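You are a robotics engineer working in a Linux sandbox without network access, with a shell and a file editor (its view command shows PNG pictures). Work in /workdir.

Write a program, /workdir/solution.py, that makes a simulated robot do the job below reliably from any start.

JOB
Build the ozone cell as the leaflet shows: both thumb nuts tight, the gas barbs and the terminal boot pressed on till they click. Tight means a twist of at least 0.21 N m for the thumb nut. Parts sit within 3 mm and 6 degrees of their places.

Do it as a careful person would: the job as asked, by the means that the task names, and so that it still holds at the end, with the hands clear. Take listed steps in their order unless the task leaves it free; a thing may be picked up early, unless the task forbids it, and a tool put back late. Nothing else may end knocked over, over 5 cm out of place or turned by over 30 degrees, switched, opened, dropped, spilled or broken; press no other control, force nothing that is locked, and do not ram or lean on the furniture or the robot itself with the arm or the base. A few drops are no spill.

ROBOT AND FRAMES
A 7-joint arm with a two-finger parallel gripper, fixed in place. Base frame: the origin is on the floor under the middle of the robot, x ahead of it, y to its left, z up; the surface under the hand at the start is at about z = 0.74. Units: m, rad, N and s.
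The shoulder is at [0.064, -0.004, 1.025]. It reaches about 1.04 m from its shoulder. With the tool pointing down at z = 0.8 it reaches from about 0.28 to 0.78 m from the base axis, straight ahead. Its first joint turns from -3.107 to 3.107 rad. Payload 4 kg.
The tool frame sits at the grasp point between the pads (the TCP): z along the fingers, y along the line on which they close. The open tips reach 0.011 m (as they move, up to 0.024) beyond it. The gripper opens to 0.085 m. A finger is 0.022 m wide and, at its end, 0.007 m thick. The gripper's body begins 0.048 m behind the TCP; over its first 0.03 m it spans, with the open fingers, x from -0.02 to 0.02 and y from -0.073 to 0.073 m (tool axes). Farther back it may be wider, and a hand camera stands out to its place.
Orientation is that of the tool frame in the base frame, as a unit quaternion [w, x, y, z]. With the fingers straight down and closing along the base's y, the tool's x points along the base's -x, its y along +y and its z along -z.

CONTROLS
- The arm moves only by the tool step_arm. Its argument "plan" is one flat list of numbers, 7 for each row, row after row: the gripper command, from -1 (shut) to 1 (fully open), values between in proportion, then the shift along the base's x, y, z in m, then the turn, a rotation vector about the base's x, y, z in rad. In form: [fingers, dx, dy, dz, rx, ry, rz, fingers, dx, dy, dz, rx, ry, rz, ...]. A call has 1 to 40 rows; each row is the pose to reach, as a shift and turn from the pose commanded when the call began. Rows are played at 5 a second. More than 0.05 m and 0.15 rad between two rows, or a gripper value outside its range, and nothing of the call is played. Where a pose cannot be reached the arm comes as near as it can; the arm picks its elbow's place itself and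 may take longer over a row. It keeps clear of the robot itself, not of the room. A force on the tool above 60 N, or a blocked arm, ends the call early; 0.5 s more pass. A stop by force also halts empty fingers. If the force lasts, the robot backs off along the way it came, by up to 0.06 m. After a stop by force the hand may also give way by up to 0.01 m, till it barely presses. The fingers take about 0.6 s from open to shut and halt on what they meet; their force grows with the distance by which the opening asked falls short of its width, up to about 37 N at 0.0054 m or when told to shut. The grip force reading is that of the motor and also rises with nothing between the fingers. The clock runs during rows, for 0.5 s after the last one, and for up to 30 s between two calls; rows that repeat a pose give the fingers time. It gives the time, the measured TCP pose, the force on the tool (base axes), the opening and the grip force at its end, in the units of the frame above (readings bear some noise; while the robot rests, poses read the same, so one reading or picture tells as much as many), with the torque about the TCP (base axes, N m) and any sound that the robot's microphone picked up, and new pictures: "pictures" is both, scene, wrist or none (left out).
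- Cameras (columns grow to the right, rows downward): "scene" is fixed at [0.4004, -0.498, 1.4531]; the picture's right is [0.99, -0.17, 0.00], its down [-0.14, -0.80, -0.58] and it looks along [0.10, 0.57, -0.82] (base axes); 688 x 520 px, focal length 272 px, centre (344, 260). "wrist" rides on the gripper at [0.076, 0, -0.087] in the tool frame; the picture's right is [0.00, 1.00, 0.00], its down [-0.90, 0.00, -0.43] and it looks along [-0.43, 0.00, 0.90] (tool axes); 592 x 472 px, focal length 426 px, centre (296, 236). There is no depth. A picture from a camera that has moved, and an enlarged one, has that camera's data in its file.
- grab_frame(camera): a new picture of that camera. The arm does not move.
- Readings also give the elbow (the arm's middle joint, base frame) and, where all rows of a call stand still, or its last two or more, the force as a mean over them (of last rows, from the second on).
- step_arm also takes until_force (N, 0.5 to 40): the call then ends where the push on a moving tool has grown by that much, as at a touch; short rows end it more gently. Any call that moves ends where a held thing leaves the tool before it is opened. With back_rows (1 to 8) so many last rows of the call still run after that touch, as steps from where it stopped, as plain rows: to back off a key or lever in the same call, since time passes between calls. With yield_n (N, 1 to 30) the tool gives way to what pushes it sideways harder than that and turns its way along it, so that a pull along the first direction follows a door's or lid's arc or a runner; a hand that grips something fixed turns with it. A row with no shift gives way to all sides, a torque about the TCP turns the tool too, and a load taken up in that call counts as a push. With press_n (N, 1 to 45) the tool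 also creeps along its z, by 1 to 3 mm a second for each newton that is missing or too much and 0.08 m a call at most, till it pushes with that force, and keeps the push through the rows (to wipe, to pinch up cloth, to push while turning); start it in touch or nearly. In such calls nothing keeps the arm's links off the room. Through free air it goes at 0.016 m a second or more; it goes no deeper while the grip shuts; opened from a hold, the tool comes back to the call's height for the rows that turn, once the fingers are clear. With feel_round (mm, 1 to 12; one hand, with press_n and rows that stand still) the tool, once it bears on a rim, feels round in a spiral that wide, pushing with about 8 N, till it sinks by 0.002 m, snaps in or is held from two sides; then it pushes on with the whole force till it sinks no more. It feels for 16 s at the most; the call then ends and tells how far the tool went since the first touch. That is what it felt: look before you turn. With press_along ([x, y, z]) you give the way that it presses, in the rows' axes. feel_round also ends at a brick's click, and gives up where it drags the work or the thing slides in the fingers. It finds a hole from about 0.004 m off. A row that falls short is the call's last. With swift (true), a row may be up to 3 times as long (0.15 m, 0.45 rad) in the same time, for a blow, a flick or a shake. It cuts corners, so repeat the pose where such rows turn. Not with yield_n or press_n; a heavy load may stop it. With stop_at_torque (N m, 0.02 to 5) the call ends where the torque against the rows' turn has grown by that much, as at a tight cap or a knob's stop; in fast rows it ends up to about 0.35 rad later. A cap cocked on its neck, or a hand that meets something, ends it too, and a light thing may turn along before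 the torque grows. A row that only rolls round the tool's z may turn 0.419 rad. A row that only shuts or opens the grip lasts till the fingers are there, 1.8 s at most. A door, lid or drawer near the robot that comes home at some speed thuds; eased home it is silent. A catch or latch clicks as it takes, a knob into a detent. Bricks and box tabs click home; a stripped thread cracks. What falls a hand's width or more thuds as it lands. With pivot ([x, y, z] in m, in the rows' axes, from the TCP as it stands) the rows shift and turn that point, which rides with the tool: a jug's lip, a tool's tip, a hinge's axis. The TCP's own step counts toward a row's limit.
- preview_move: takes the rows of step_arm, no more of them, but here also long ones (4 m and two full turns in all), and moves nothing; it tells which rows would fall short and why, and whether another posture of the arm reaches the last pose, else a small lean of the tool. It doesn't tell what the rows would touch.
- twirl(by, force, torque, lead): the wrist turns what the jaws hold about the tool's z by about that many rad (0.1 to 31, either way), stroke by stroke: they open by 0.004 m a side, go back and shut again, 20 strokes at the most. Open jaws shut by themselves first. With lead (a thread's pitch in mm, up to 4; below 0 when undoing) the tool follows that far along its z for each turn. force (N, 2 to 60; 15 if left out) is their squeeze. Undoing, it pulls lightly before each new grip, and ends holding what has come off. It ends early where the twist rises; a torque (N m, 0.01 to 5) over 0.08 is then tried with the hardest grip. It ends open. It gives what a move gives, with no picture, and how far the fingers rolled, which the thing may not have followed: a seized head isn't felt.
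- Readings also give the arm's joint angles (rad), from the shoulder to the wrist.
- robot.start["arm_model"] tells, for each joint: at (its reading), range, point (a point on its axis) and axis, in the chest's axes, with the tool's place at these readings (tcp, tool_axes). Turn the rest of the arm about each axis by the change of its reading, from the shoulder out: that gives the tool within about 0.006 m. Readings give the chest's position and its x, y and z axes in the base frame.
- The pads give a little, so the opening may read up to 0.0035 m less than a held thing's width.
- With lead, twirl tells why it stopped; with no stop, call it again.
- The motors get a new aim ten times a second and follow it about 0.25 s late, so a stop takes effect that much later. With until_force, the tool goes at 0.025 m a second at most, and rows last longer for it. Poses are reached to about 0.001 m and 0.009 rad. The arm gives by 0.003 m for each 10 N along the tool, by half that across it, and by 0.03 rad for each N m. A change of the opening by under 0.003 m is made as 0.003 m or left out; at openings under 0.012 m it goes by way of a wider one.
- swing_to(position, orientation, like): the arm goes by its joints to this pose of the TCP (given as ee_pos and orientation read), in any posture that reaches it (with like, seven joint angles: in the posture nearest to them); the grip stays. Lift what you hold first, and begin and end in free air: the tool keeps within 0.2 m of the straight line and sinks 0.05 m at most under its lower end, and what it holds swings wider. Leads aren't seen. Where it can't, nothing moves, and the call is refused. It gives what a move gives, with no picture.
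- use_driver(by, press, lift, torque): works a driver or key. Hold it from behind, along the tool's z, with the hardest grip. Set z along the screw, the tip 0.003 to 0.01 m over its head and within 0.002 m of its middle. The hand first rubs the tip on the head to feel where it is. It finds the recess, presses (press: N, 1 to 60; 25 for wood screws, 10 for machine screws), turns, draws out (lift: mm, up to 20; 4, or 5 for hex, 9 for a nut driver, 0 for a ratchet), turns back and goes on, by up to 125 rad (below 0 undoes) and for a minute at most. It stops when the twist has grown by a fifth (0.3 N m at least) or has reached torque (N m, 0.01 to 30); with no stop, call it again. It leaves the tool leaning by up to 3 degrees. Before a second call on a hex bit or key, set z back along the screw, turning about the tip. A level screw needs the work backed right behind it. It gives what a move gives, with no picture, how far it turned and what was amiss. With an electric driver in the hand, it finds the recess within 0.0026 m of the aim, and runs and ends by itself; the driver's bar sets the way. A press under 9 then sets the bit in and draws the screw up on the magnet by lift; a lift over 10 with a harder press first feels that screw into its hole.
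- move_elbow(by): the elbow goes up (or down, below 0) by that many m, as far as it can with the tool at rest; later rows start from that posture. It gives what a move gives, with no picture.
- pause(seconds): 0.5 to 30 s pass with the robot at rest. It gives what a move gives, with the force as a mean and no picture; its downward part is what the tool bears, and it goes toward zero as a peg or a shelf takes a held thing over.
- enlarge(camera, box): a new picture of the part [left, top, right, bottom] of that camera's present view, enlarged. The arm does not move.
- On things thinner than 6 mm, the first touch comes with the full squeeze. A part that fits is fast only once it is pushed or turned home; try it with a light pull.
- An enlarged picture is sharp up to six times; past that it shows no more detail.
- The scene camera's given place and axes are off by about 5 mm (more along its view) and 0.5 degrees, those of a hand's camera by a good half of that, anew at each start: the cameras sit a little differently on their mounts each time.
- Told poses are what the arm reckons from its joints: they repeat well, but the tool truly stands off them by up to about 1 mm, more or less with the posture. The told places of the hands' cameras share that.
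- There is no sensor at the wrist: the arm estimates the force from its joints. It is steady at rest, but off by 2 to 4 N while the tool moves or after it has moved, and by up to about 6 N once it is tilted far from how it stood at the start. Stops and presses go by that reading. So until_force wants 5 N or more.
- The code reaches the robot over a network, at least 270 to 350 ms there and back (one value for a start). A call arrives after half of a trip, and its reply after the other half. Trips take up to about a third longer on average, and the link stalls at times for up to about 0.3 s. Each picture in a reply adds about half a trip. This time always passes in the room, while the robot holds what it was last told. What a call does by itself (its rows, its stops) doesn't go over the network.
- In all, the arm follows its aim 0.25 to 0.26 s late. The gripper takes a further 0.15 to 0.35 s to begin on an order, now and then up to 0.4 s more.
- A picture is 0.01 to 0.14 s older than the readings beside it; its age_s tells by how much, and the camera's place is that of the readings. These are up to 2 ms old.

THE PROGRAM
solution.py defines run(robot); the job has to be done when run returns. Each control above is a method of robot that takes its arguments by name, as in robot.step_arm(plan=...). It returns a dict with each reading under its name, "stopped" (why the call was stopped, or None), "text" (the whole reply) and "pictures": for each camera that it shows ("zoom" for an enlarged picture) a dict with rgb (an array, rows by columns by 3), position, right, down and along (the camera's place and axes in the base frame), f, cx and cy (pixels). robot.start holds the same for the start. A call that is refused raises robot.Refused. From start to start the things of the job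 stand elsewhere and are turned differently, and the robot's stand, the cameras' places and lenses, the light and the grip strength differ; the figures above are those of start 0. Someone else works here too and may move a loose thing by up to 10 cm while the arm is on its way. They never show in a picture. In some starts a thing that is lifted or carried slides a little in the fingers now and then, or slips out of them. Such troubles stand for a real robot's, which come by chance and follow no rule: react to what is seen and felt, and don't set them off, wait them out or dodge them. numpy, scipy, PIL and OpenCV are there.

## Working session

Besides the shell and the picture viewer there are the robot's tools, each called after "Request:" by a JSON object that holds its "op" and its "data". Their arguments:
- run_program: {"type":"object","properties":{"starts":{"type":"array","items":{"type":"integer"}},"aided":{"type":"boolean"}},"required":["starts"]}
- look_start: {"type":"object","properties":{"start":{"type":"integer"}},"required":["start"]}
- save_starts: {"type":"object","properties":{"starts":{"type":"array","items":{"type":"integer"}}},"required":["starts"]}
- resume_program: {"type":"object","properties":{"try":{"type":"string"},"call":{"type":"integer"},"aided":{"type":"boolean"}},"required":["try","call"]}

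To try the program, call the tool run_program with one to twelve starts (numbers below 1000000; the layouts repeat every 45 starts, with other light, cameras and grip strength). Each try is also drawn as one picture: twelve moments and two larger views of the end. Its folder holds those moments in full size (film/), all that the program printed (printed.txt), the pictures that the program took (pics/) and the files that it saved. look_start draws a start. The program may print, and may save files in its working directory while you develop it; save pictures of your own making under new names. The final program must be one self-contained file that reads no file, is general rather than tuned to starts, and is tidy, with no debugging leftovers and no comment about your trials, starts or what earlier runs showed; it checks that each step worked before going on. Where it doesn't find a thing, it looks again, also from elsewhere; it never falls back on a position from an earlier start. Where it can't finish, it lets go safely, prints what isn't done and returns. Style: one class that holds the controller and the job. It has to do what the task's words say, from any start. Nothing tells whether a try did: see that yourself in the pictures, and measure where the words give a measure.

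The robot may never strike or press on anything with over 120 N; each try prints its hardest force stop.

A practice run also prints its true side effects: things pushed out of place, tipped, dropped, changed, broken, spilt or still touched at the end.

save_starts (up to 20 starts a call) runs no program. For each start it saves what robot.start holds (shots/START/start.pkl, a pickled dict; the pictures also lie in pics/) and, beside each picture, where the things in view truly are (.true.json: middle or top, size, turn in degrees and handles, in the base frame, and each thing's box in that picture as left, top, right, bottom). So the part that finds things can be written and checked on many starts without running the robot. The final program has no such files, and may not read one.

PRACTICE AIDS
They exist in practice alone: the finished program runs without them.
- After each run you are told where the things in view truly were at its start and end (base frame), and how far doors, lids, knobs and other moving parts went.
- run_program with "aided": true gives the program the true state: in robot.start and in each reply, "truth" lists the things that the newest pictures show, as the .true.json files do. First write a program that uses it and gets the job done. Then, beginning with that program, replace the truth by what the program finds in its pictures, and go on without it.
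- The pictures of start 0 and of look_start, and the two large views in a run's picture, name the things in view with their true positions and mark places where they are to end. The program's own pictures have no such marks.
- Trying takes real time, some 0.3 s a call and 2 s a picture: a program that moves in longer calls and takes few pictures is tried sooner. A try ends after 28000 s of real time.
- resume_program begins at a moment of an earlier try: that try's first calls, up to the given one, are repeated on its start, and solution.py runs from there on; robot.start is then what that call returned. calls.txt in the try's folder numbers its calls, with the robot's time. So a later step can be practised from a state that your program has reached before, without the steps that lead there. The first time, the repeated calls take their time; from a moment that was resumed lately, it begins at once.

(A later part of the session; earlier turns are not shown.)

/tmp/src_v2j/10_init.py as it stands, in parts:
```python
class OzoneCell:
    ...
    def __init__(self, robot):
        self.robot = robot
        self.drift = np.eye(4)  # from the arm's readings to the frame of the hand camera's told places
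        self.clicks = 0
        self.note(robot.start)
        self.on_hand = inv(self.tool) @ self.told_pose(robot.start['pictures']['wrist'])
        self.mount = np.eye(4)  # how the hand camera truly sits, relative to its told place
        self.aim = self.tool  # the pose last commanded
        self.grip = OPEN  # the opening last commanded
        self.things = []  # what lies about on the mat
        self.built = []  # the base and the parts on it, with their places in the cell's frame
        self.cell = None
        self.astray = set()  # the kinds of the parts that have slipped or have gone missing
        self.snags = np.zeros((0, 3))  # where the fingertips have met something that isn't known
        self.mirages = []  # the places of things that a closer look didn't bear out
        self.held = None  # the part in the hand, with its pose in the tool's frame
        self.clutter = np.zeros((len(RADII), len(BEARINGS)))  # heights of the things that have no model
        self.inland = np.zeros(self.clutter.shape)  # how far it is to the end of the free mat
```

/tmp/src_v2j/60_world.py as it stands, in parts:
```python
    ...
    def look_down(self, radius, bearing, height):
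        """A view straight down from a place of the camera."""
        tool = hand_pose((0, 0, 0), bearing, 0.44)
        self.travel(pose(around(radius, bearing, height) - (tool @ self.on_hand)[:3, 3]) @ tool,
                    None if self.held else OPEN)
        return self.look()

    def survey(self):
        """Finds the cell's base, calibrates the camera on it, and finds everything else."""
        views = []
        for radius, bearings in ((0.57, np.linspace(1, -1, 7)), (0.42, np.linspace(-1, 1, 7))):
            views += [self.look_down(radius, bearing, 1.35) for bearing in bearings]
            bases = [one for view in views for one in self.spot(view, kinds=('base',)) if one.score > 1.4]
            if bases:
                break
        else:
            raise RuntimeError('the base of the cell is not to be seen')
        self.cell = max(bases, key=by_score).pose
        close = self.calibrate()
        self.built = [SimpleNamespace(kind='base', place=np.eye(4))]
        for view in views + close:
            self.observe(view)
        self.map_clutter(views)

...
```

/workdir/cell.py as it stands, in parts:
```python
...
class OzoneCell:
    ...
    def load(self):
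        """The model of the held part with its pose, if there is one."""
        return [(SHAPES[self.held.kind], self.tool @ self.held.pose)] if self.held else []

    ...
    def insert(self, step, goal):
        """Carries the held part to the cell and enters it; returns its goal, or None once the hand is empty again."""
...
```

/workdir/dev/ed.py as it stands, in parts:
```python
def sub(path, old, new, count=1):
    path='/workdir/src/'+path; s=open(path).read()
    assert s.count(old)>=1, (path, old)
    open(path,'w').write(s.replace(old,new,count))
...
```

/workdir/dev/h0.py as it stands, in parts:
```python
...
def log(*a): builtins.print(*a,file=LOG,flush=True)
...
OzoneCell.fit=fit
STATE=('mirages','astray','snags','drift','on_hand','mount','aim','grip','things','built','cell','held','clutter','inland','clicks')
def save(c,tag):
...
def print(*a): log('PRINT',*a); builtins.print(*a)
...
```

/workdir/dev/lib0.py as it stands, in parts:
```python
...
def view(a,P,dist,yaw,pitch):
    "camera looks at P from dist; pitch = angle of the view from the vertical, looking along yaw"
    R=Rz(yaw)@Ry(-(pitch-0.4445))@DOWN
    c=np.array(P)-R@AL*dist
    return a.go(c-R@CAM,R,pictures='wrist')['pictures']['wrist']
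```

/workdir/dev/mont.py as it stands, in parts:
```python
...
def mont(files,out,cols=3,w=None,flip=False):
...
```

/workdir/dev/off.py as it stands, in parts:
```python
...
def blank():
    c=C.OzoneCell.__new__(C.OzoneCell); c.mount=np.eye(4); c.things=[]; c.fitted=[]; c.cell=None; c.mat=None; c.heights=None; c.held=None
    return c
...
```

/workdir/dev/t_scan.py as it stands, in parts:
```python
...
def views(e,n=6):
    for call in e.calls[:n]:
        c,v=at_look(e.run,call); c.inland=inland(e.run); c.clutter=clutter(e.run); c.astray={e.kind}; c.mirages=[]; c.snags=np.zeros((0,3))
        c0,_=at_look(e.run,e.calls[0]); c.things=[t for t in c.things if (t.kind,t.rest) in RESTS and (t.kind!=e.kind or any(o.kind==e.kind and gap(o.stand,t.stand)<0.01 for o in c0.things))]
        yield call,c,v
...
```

```bash
cd /workdir; python3 - <<'EOF'
import sys,glob,os,json
sys.path.insert(0,'/workdir/dev')
from mont import mont
key=lambda f:int(os.path.basename(f).split('_')[0])
fs=sorted(glob.glob('/workdir/runs/043_start460/pics/*_wrist.png'),key=key)
sel=[f for f in fs if key(f) in (465,475,486,491,503,505,507,509,511,513,565,568)]
for f in sel:
    j=json.load(open(f[:-3]+'json')); print(os.path.basename(f), j['position'], j['along'], j['right'])
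mont(sel,'/tmp/a.png',4,380)
EOF
sed -n 428,452p runs/043_start460/calls.txt | awk '{printf "%s:%s:%s ", $1,$2,substr($4,1,2)}'; cat src/50_arm.py
```

```text
465_wrist.png [0.2199, -0.2594, 0.9399] [0.3408, 0.4656, -0.8167] [-0.8093, 0.5875, -0.0028]
475_wrist.png [0.4356, 0.1044, 1.0353] [0.6466, -0.4972, -0.5787] [-0.6126, -0.7904, -0.0053]
486_wrist.png [0.4349, 0.1031, 1.0348] [0.648, -0.4993, -0.5751] [-0.6126, -0.7904, -0.0042]
491_wrist.png [0.3658, -0.5147, 0.9392] [-0.1516, 0.5582, -0.8157] [-0.9643, -0.2648, -0.002]
503_wrist.png [0.4379, -0.2422, 1.2009] [-0.006, 0.0029, -1.0] [-0.5397, -0.8419, 0.0007]
505_wrist.png [0.5292, -0.0044, 1.2] [-0.0067, -0.0026, -1.0] [-0.0151, -0.9999, 0.0027]
507_wrist.png [0.4137, -0.1376, 1.1999] [-0.0032, 0.0029, -1.0] [-0.3574, -0.934, -0.0016]
509_wrist.png [0.4415, 0.074, 1.2003] [-0.0007, -0.0002, -1.0] [0.1904, -0.9817, 0.0]
511_wrist.png [0.4242, -0.3547, 1.1998] [-0.0056, 0.0034, -1.0] [-0.6955, -0.7185, 0.0015]
513_wrist.png [0.577, -0.1103, 1.2001] [-0.0065, 0.0036, -1.0] [-0.2123, -0.9772, -0.0021]
565_wrist.png [0.6916, 0.0184, 0.9347] [-0.823, 0.002, -0.568] [-0.0038, -1.0, 0.0019]
568_wrist.png [0.5771, 0.0189, 1.2002] [-0.0026, 0.0017, -1.0] [0.0385, -0.9993, -0.0018]
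428:1104.0:st 429:1105.1:st 430:1105.5:gr 431:1108.3:st 432:1113.7:sw 433:1119.1:sw 434:1121.1:st 435:1121.5:gr 436:1124.2:st 437:1126.2:st 438:1127.6:st 439:1128.8:st 440:1130.7:st 441:1132.2:st 442:1137.1:sw 443:1138.5:st 444:1140.3:st 445:1144.5:sw 446:1144.9:gr 447:1150.7:sw 448:1151.1:gr 449:1155.6:sw 450:1156.0:gr 451:1161.8:sw 452:1162.1:gr 
    # ------------------------------------------------------------------ the arm

    def note(self, reply):
        """Takes the readings from a reply of the robot."""
        turn = Rotation.from_quat(np.roll(reply['orientation'], -1)).as_rotvec()
        self.tool = self.drift @ pose(reply['ee_pos'], turn)
        self.width = reply['gripper_width']
        self.clicks += any(sound in str(reply.get('heard')) for sound in ('snap', 'click'))
        self.reply = reply

    def holds(self):
        """Whether the fingers bear on the part that they should hold."""
        return abs(self.width - self.held.width) < 0.006 and self.reply['grip_force'] > 1.5

    @staticmethod
    def wrist_offset(tool):
        """Where the wrist is at a pose of the tool, seen from the shoulder."""
        return tool[:3, 3] - HAND * tool[:3, 2] - SHOULDER

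    def joints_for(self, tool, like=np.zeros(7), wary=0.0):
        """The joint angles that reach a pose with the elbow up.

        The wrist is bent the way that is nearest to a posture, and if wary, the way that keeps off its limits."""
        wrist = self.wrist_offset(tool)
        far = norm(wrist)
        shoulder = np.arccos(np.clip((UPPER_ARM ** 2 + far ** 2 - FOREARM ** 2) / (2 * UPPER_ARM * far), -1, 1))
        elbow = np.arccos(np.clip((far ** 2 - UPPER_ARM ** 2 - FOREARM ** 2) / (2 * UPPER_ARM * FOREARM), -1, 1))
        bearing, slope = np.arctan2(wrist[1], wrist[0]), np.arccos(wrist[2] / far) - shoulder
        hand = (spin(bearing) @ pitch(slope + elbow)).T @ tool
        twist, bend = np.arctan2(hand[1, 2], hand[0, 2]), np.arccos(np.clip(hand[2, 2], -1, 1))
        roll = np.arctan2(hand[2, 1], hand[2, 0])
        postures = [np.array([bearing, slope, 0, elbow, wrapped(flip - twist), sign * bend, wrapped(roll + flip)])
                    for sign, flip in ((1, 0), (-1, np.pi))]
        return min(postures, key=lambda joints: np.abs(joints - like)[4:] @ (1.2, 0.5, 1)
                   + wary * max(0.0, np.abs(joints[[4, 6]]).max() - 2.7))

    @staticmethod
    def tool_at(joints):
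        """The tool's pose at some joint angles."""
        shoulder = pose(SHOULDER) @ spin(joints[0]) @ pitch(joints[1]) @ spin(-joints[2])
        wrist = lifted(pitch(joints[3]), UPPER_ARM) @ lifted(spin(-joints[4]), FOREARM) @ pitch(joints[5])
        return shoulder @ wrist @ lifted(spin(np.pi - joints[6]), HAND)

    def slack(self, tool, like=np.zeros(7)):
        """How far the arm is from its limits and from a stretched elbow or wrist at a pose, in rad."""
        joints = self.joints_for(tool, like)
        return min(np.min(JOINT_LIMITS - np.abs(joints)), joints[3] - 0.2, abs(joints[5]) - 0.1)

    @staticmethod
    def rows(start, end, stride):
        """Poses on the straight way between two poses, the end included."""
        shift, turn = end[:3, 3] - start[:3, 3], turn_between(start, end)
        count = max(1, int(np.ceil(max(norm(shift) / stride, norm(turn) / 0.14))))
        return [pose(start[:3, 3] + share * shift, share * turn) @ pose(-start[:3, 3]) @ start
                for share in np.arange(1, count + 1) / count]

    def move(self, *goals, grip=None, stride=0.04, **options):
        """Goes straight from goal to goal; returns why the arm stopped short, or None."""
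        self.grip = self.grip if grip is None else min(grip, OPEN)
        rows = [row for start, end in zip((self.aim, *goals), goals) for row in self.rows(start, end, stride)]
        while rows:
            plan = []
            while rows and len(plan) < 7 * 40 and angle_between(self.aim, rows[0]) < 2.8:
                row = rows.pop(0)
                plan += [2 * self.grip / OPEN - 1, *(row[:3, 3] - self.aim[:3, 3]), *turn_between(self.aim, row)]
            self.note(self.robot.step_arm(plan=[float(value) for value in plan], **options))
            if self.reply['stopped']:
                self.aim = self.tool
                return self.reply['stopped']
            self.aim = row
        return None

    def obstacles(self, without=None):
        """Points on all known things."""
        known = [(one.kind, one.pose) for one in self.things if one is not without]
        known += [(one.kind, self.cell @ one.place) for one in self.built]
        return np.vstack([self.snags] + [carry(where, SKINS[kind]) for kind, where in known])

    def room(self, model, where, points):
        """How near a model comes to some points, up to 0.02 m."""
        local = (points - where[:3, 3]) @ where[:3, :3]
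        near = np.all((local > model.corners.min(0) - 0.02) & (local < model.corners.max(0) + 0.02), axis=1)
        return float(self.distance(model, np.eye(4), local[near]).min(initial=0.02))

    def clearances(self, tool, opening, points, load=None):
        """The room round the fingers with their load, round the rest of the hand, and above the clutter."""
        front = [(fingers(opening), tool)] + ([(SHAPES[load.kind], tool @ load.pose)] if load else [])
        tips = np.vstack([carry(where, model.corners) for model, where in front])
        outside = np.vstack([tips, carry(tool, BODY_SKIN)])
        heights, under = self.clutter[cells(outside)], points[points[:, 2] > tips[:, 2].min() - 0.001]
        return np.array([min(self.room(*one, under) for one in front),
                         min(self.room(model, tool, points) for model in (BODY, CAMERA)),
                         (outside[:, 2] - TABLE - heights)[heights > 0].min(initial=0.02)])

    def passage(self, tool, points):
        """The clearances of the hand on its way, and its height above all that may stand on the mat unnoticed."""
        opening = self.held.width + PLAY if self.held else self.grip
        ends = [carry(tool, fingers(opening).corners), carry(tool, BODY_SKIN)]
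        ends += [carry(tool @ self.held.pose, SHAPES[self.held.kind].corners)] if self.held else []
        return np.r_[self.clearances(tool, opening, points, self.held), np.vstack(ends)[:, 2].min() - TABLE - 0.075]

    def raised(self, tool, level, radius):
        """A pose brought up to a level, and drawn in toward the shoulder to a radius and to within reach."""
        far, bearing = polar(tool[:3, 3])
        tool = pose(around(min(far, radius), bearing, max(level, tool[2, 3])) - tool[:3, 3]) @ tool
        wrist = self.wrist_offset(tool)
        excess = max(0.0, 1 - np.sqrt(0.715 ** 2 - min(wrist[2], 0.65) ** 2) / np.hypot(*wrist[:2]))
        return pose((*(-excess * wrist[:2]), 0)) @ tool

    def route(self, goal):
        """The lowest clear way to a pose: the poses on the way out, the postures of a swing, the poses back in."""
        points, now = self.obstacles(), np.array(self.reply['joint angles'])
        then, top = self.joints_for(goal, now, wary=50), max(self.aim[2, 3], goal[2, 3])
        enough = np.min([np.full(4, 0.017), self.passage(self.aim, points), self.passage(goal, points)], axis=0) - 0.002
        detours = [(top + rise, 0.66) for rise in np.arange(-1, 6) * 0.03]
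        detours += [(level, radius) for radius in (0.56, 0.46) for level in (1.0, 1.08, 1.16, 1.24)]
        ways = []
        for detour in (None, *detours):
            out, back = ([tool] + [self.raised(tool, detour[0], radius) for radius in (1.0, detour[1])] if detour
                         else [tool] for tool in (self.aim, goal))
            start, end = self.joints_for(out[-1], now), self.joints_for(back[-1], then)
            postures = np.linspace(start, end, 3 + int(np.max(np.abs(end - start) / JOINT_STRIDES)))
            straight = [(row, like) for legs, like in ((out, now), (back, then))
                        for leg in zip(legs, legs[1:]) for row in self.rows(*leg, 0.03)]
            rooms = [self.passage(tool, points) - enough
                     for tool in (*(row for row, _ in straight), *map(self.tool_at, postures))]
            cramped = min((self.slack(*one) for one in straight), default=0.0)
            ways.append((min(np.min(rooms), 0.05 * (cramped + 0.1)), out[1:], postures, back[::-1]))
            if ways[-1][0] >= 0:
                break
        return max(ways, key=first)[1:]

    def travel(self, goal, grip=None):
        """Goes to a pose in free air; gives up on the way only when its load has slipped out."""
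        if grip is not None and grip != self.grip:
            self.move(self.aim, grip=grip)
        for _ in range(3):
            out, postures, (end, *back) = self.route(goal)
            stop = self.move(*out) or self.swing(postures, end) or self.move(*back)
            if not stop or (self.held and not self.holds()):
                return
        raise RuntimeError(f'the arm cannot go its way ({stop})')

    def swing(self, postures, goal):
        """Goes through postures by the joints, in as many swings as it takes to keep to them."""
        tools = [self.tool_at(joints) for joints in postures]
        places = np.array([tool[:3, 3] for tool in tools])
        bulge = norm(places - np.linspace(places[0], places[-1], len(places)), axis=1).max()
        if np.abs(postures[-1] - self.reply['joint angles']).max() < 0.15:
            return self.move(goal)
        if len(postures) < 5 or (bulge < 0.15 and places[:, 2].min() > places[[0, -1], 2].min() - 0.03):
            try:
                orientation = np.roll(Rotation.from_matrix(goal[:3, :3]).as_quat(), 1)
                self.note(self.robot.swing_to(position=(goal - self.drift)[:3, 3].tolist(),
                                              orientation=orientation.tolist(), like=postures[-1].tolist()))
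                self.aim = self.tool if self.reply['stopped'] else goal
                return self.reply['stopped']
            except self.robot.Refused:
                if len(postures) < 5:
                    return self.move(*tools[1:-1], goal)
        half = len(postures) // 2
        return self.swing(postures[:half + 1], tools[half]) or self.swing(postures[half:], goal)
```

View /tmp/a.png

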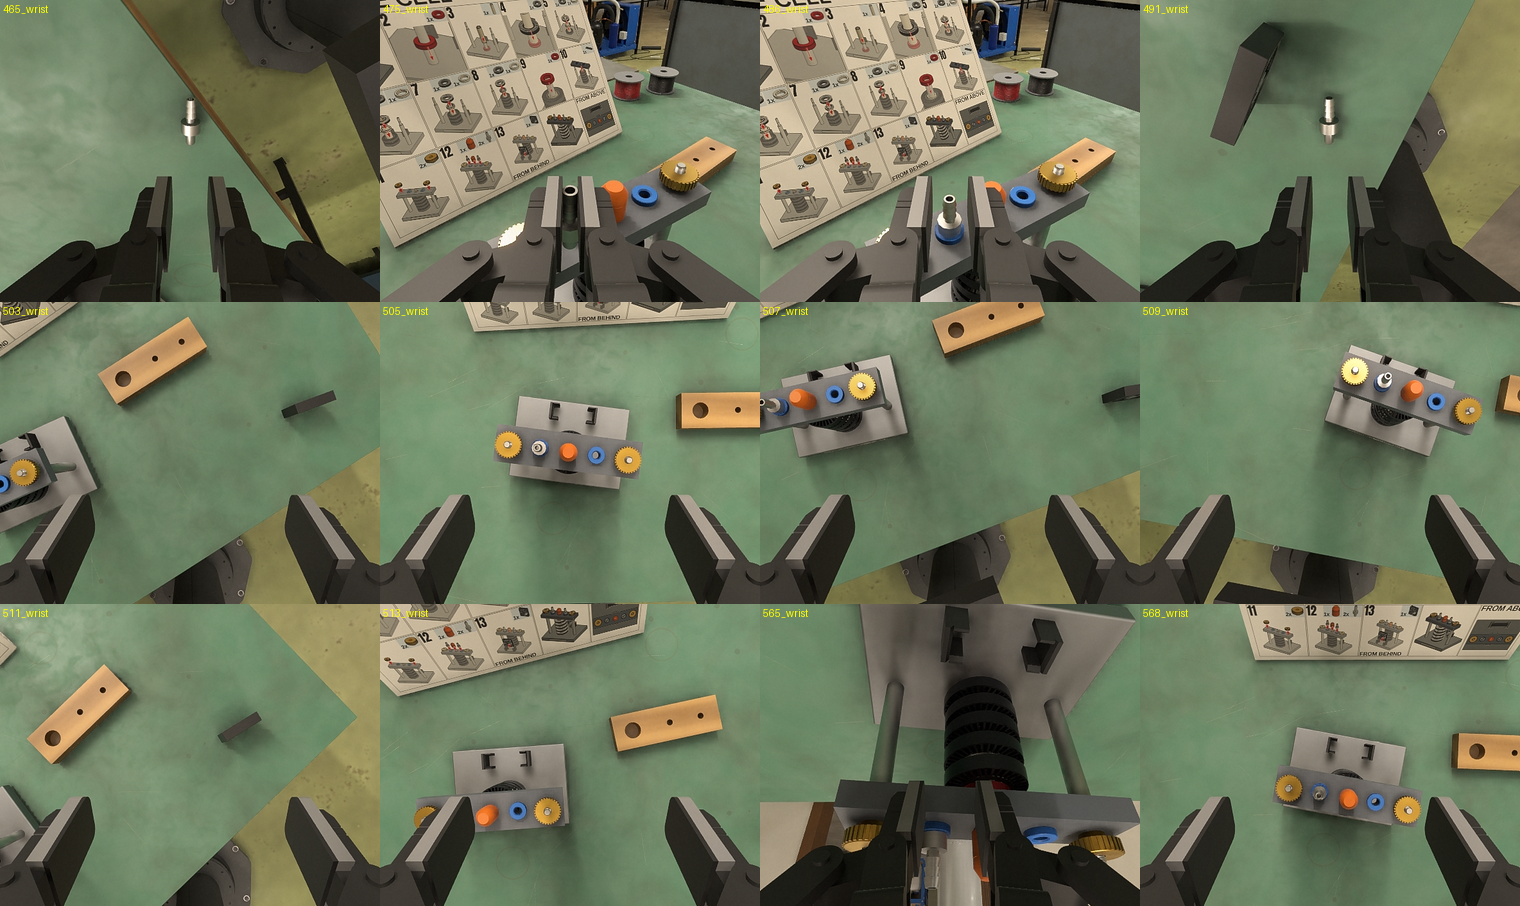

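```bash
cd /workdir; python3 - <<'EOF'
import pickle,numpy as np
R=pickle.load(open('/tmp/cast.pkl','rb'))
D=np.array([r[4][:,:2]-r[0][:2] for r in R.values()]); n=np.linalg.norm(D,axis=2)
print('per-view mode vs start mode: pct',np.percentile(n,[50,90,97,99,100]).round(3)); print((n>0.06).sum(0))
EOF
grep -n "segment\|\.tint\|view.mat" src/*.py | cut -c1-150; cat dev/t_sur.py | head -40
```

```text
per-view mode vs start mode: pct [0.012 0.293 0.301 0.304 0.307]
[63  4  0  0  0  6 84]
src/40_find.py:4:    def segment(self, view, screens):
src/40_find.py:10:        view.tint = tint - (np.median(tint[green], axis=0) if green.mean() > 0.02 else np.float32([-0.22, -0.16, 5]))
src/40_find.py:11:        red, blue = view.tint[..., 0], view.tint[..., 1]
src/40_find.py:14:        view.mat = (0.8 * red + 0.6 * blue < 0.125) & (np.abs(0.6 * red - 0.8 * blue) < 0.13) & ~view.hidden
src/40_find.py:19:        red, blue, light = np.moveaxis(view.tint, 2, 0)
src/40_find.py:20:        other = ~view.mat & ~view.hidden
src/40_find.py:49:        colour = np.median(view.tint[v, u][~view.mat[v, u]], axis=0)
src/40_find.py:95:        self.segment(view, screens)
src/40_find.py:110:            if in_view > 0.5 * border.sum() and view.mat[border].sum() > 0.5 * in_view:
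src/40_find.py:126:        masks = cv2.inRange(view.tint, *COLOURS[kind]), cv2.erode(np.uint8(view.mat), np.ones((5, 5)))
src/40_find.py:184:        coloured = cv2.blur(cv2.inRange(view.tint, *COLOURS[kind]), (25, 25)) > 25
src/60_world.py:32:            filled = np.sum(~view.mat & (cv2.dilate(inside, np.ones((7, 7))) > 0))
src/60_world.py:99:            mask = view.mat.astype(np.uint8)
src/60_world.py:148:            self.segment(view, self.load())
import sys,time; sys.path.insert(0,'/workdir/dev')
from off import *
L={}
for n,D in data():
    c=C.OzoneCell.__new__(C.OzoneCell); c.mount=np.eye(4); c.things=[]; c.built=[]; c.held=None; c.cell=None; c.drift=np.eye(4); c.clutter=np.zeros((len(RADII),len(BEARINGS)))
    sv=[c.prepare(p,T_of(p),0.085) for p in D['survey']]; bv=[c.prepare(p,T_of(p),0.085) for p in D['base']]
    c.cell=max((o for v in sv for o in c.spot(v,kinds=('base',))),key=lambda o:o.score).pose
    for reach in (14,8,4,2.5): c.cell,s=c.fit(bv,SHAPES['base'],c.cell,(0.004,0.004,0.0003,0.001,0.001,0.03),reach=reach,calibrate=True)
    c.built=[SimpleNamespace(kind='base',place=np.eye(4))]
    for v in sv+bv: c.observe(v)
    c.map_clutter(sv)
    c.on_hand=np.linalg.inv(bv[0].tool)@bv[0].told
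    want=dict(seal=2,tube=1,disc=5,spacer=4,head=1,nut=2,boot=1,barb=2,fan=1,block=1)
    print(n,round(s,2),{k:len(c.known(k)) for k in want if len(c.known(k))!=want[k]},'barbs',[(t.stand[:2,3].round(2),round(t.score,2)) for t in c.known('barb')],'min',min((round(t.score,2),t.kind) for t in c.things if t.kind!='barb'))
    L[n]={k:getattr(c,k) for k in ('cell','things','built','clutter','bare','on_hand')}
pickle.dump(L,open('/workdir/dev/layouts.pkl','wb'))
```

Request:
{"op": "save_starts", "data": {"starts": [1000,1001,1002,1003,1004,1005,1006,1007,1008,1009,1010,1011,1012,1013,1014,1015,1016,1017,1018,1019]}}

```text
shots/1000: start.pkl, pics/000_scene.true.json, pics/000_wrist.true.json
shots/1001: start.pkl, pics/000_scene.true.json, pics/000_wrist.true.json
shots/1002: start.pkl, pics/000_scene.true.json, pics/000_wrist.true.json
shots/1003: start.pkl, pics/000_scene.true.json, pics/000_wrist.true.json
shots/1004: start.pkl, pics/000_scene.true.json, pics/000_wrist.true.json
shots/1005: start.pkl, pics/000_scene.true.json, pics/000_wrist.true.json
shots/1006: start.pkl, pics/000_scene.true.json, pics/000_wrist.true.json
shots/1007: start.pkl, pics/000_scene.true.json, pics/000_wrist.true.json
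shots/1008: start.pkl, pics/000_scene.true.json, pics/000_wrist.true.json
shots/1009: start.pkl, pics/000_scene.true.json, pics/000_wrist.true.json
shots/1010: start.pkl, pics/000_scene.true.json, pics/000_wrist.true.json
shots/1011: start.pkl, pics/000_scene.true.json, pics/000_wrist.true.json
shots/1012: start.pkl, pics/000_scene.true.json, pics/000_wrist.true.json
shots/1013: start.pkl, pics/000_scene.true.json, pics/000_wrist.true.json
shots/1014: start.pkl, pics/000_scene.true.json, pics/000_wrist.true.json
shots/1015: start.pkl, pics/000_scene.true.json, pics/000_wrist.true.json
shots/1016: start.pkl, pics/000_scene.true.json, pics/000_wrist.true.json
shots/1017: start.pkl, pics/000_scene.true.json, pics/000_wrist.true.json
shots/1018: start.pkl, pics/000_scene.true.json, pics/000_wrist.true.json
shots/1019: start.pkl, pics/000_scene.true.json, pics/000_wrist.true.json
```

```bash
cd /workdir; python3 - <<'EOF'
import sys; sys.path.insert(0,'dev')
from ed import sub
sub('40_find.py','''    def segment(self, view, screens):
        """Sets the view's colours relative to the mat, and its masks of the mat and of what known things hide."""
        logs = np.log(cv2.GaussianBlur(view.rgb.astype(np.float32), (0, 0), 0.8) + 8)
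        tint = logs[..., [0, 2, 1]] - logs[..., 1:2] * np.float32([1, 1, 0])
        red, blue = tint[..., 0], tint[..., 1]
        green = (red < -0.1) & (red + blue < -0.17) & (blue > red - 0.12) & (blue < 0.05)
        view.tint = tint - (np.median(tint[green], axis=0) if green.mean() > 0.02 else np.float32([-0.22, -0.16, 5]))
''','''    @staticmethod
    def tints(view):
        """The redness, blueness and brightness of a view's pixels, as logarithms."""
        logs = np.log(cv2.GaussianBlur(view.rgb.astype(np.float32), (0, 0), 0.8) + 8)
        return logs[..., [0, 2, 1]] - logs[..., 1:2] * np.float32([1, 1, 0])

    def commonest_tint(self, views):
        """The colour that fills most of some views."""
        samples = np.vstack([self.tints(view)[::20, ::20].reshape(-1, 3) for view in views])
        alike = norm(samples[:, None, :2] - samples[:, :2], axis=2) < 0.05
        return np.median(samples[alike[alike.sum(1).argmax()]], axis=0)

    def segment(self, view, screens):
        """Sets the view's colours relative to the mat, and its masks of the mat and of what known things hide."""
        tint = self.tints(view) - self.mat_tint
        green = norm(tint[..., :2], axis=2) < 0.11
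        view.tint = tint - (np.median(tint[green], axis=0) if green.mean() > 0.02 else 0)
''')
sub('60_world.py','''            views += [self.look_down(radius, bearing, 1.35) for bearing in bearings]
''','''            views += [self.look_down(radius, bearing, 1.35) for bearing in bearings]
            self.mat_tint = self.commonest_tint(views[2:5])
''')
sub('10_init.py','''        self.aim = self.tool  #''','''        self.mat_tint = None  # the colour that the mat has in this camera and this light
        self.aim = self.tool  #''')
EOF
./build.sh; cd dev; sed -i "s/STATE=('mirages',/STATE=('mat_tint','mirages',/" h0.py; cat > t_cast2.py <<'EOF'
from off import *
import os
c=blank(); R=pickle.load(open('/tmp/cast.pkl','rb')); done=set(); D=[]; M=[]
for d in sorted(glob.glob('/workdir/runs/0[234]*_start*'),reverse=True):
    s=d.split('start')[1].split('_')[0]
    if not s.isdigit() or int(s) in done or int(s) not in R: continue
    fs=sorted(glob.glob(d+'/pics/*_wrist.png'),key=lambda f:int(os.path.basename(f).split('_')[0]))[1:]
    if len(fs)<7 or abs(json.load(open(fs[0][:-3]+'json'))['position'][2]-1.35)>0.01: continue
    s=int(s); done.add(s); V=lambda f:SimpleNamespace(rgb=np.array(Image.open(f).convert('RGB')))
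    m=c.commonest_tint([V(f) for f in fs[2:5]]); M.append(m-R[s][0])
    for f in fs[::6]:
        t=c.tints(V(f)); r,b=t[...,0],t[...,1]; g=(r<-0.1)&(r+b<-0.17)&(b>r-0.12)&(b<0.05); g2=np.linalg.norm((t-m)[...,:2],axis=2)<0.11
        if g.mean()>0.02 and g2.mean()>0.02: D.append((*(np.median(t[g2],axis=0)-np.median(t[g],axis=0)),s,g.mean(),g2.mean()))
        elif s not in (450,454): print(s,f[-13:],round(g.mean(),3),round(g2.mean(),3))
np.set_printoptions(precision=3); D=np.array(D); print(len(done),'mode diff',np.abs(M).max(0)); print(np.percentile(np.abs(D[:,:3]),[50,90,99,100],axis=0)); print(D[np.argsort(-np.abs(D[:,:2]).max(1))[:8]])
EOF
python3 t_cast2.py
```

```text
89 mode diff [0.015 0.007 0.051]
[[0.001 0.    0.001]
 [0.003 0.001 0.005]
 [0.019 0.004 0.028]
 [0.056 0.014 0.057]]
[[  0.056   0.014  -0.045 454.      0.057   0.448]
 [  0.043   0.014   0.003 454.      0.04    0.328]
 [  0.032   0.011  -0.03  454.      0.119   0.365]
 [  0.031   0.007  -0.016 454.      0.025   0.236]
 [  0.028   0.008  -0.009 454.      0.056   0.188]
 [  0.023   0.005  -0.05  196.      0.09    0.196]
 [  0.023   0.003  -0.001  60.      0.266   0.526]
 [  0.021   0.002  -0.035 454.      0.191   0.451]]
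```

```bash
cd /workdir; ls; ls dev; wc solution.py; cat build.sh
```

```text
__pycache__
build.sh
cell.py
dev
pics
runs
shots
solution.py
src
start0
around.py
at.sh
d_scan.py
dims.py
drops.py
dry.py
dry_far.py
ed.py
episodes.pkl
h0.py
layouts.pkl
lg.sh
lib0.py
lib1.py
looks.py
lost.py
margins.py
mont.py
off.py
part.sh
reach_map.py
refine.py
res.sh
resurvey.py
s15.pkl
see.py
slips.py
solution_040.py
sum.py
t1.py
t2.py
t3.py
t4.py
t_206.py
t_206b.py
t_barb.py
t_barb2.py
t_base.py
t_blk.py
t_bor.py
t_cal.py
t_cast.py
t_cast2.py
t_col.py
t_conf.py
t_det.py
t_mis.py
t_near.py
t_prof.py
t_rake.py
t_rest.py
t_scan.py
t_seat.py
t_sur.py
v_scan.py
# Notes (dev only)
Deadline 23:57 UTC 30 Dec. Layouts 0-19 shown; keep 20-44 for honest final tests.
 1643 11525 94496 solution.py
#!/bin/bash
cd /workdir; cat src/*.py > cell.py; cp cell.py solution.py
if [ -n "$1" ]; then cat "$@" >> solution.py; fi
python3 -m py_compile solution.py
```

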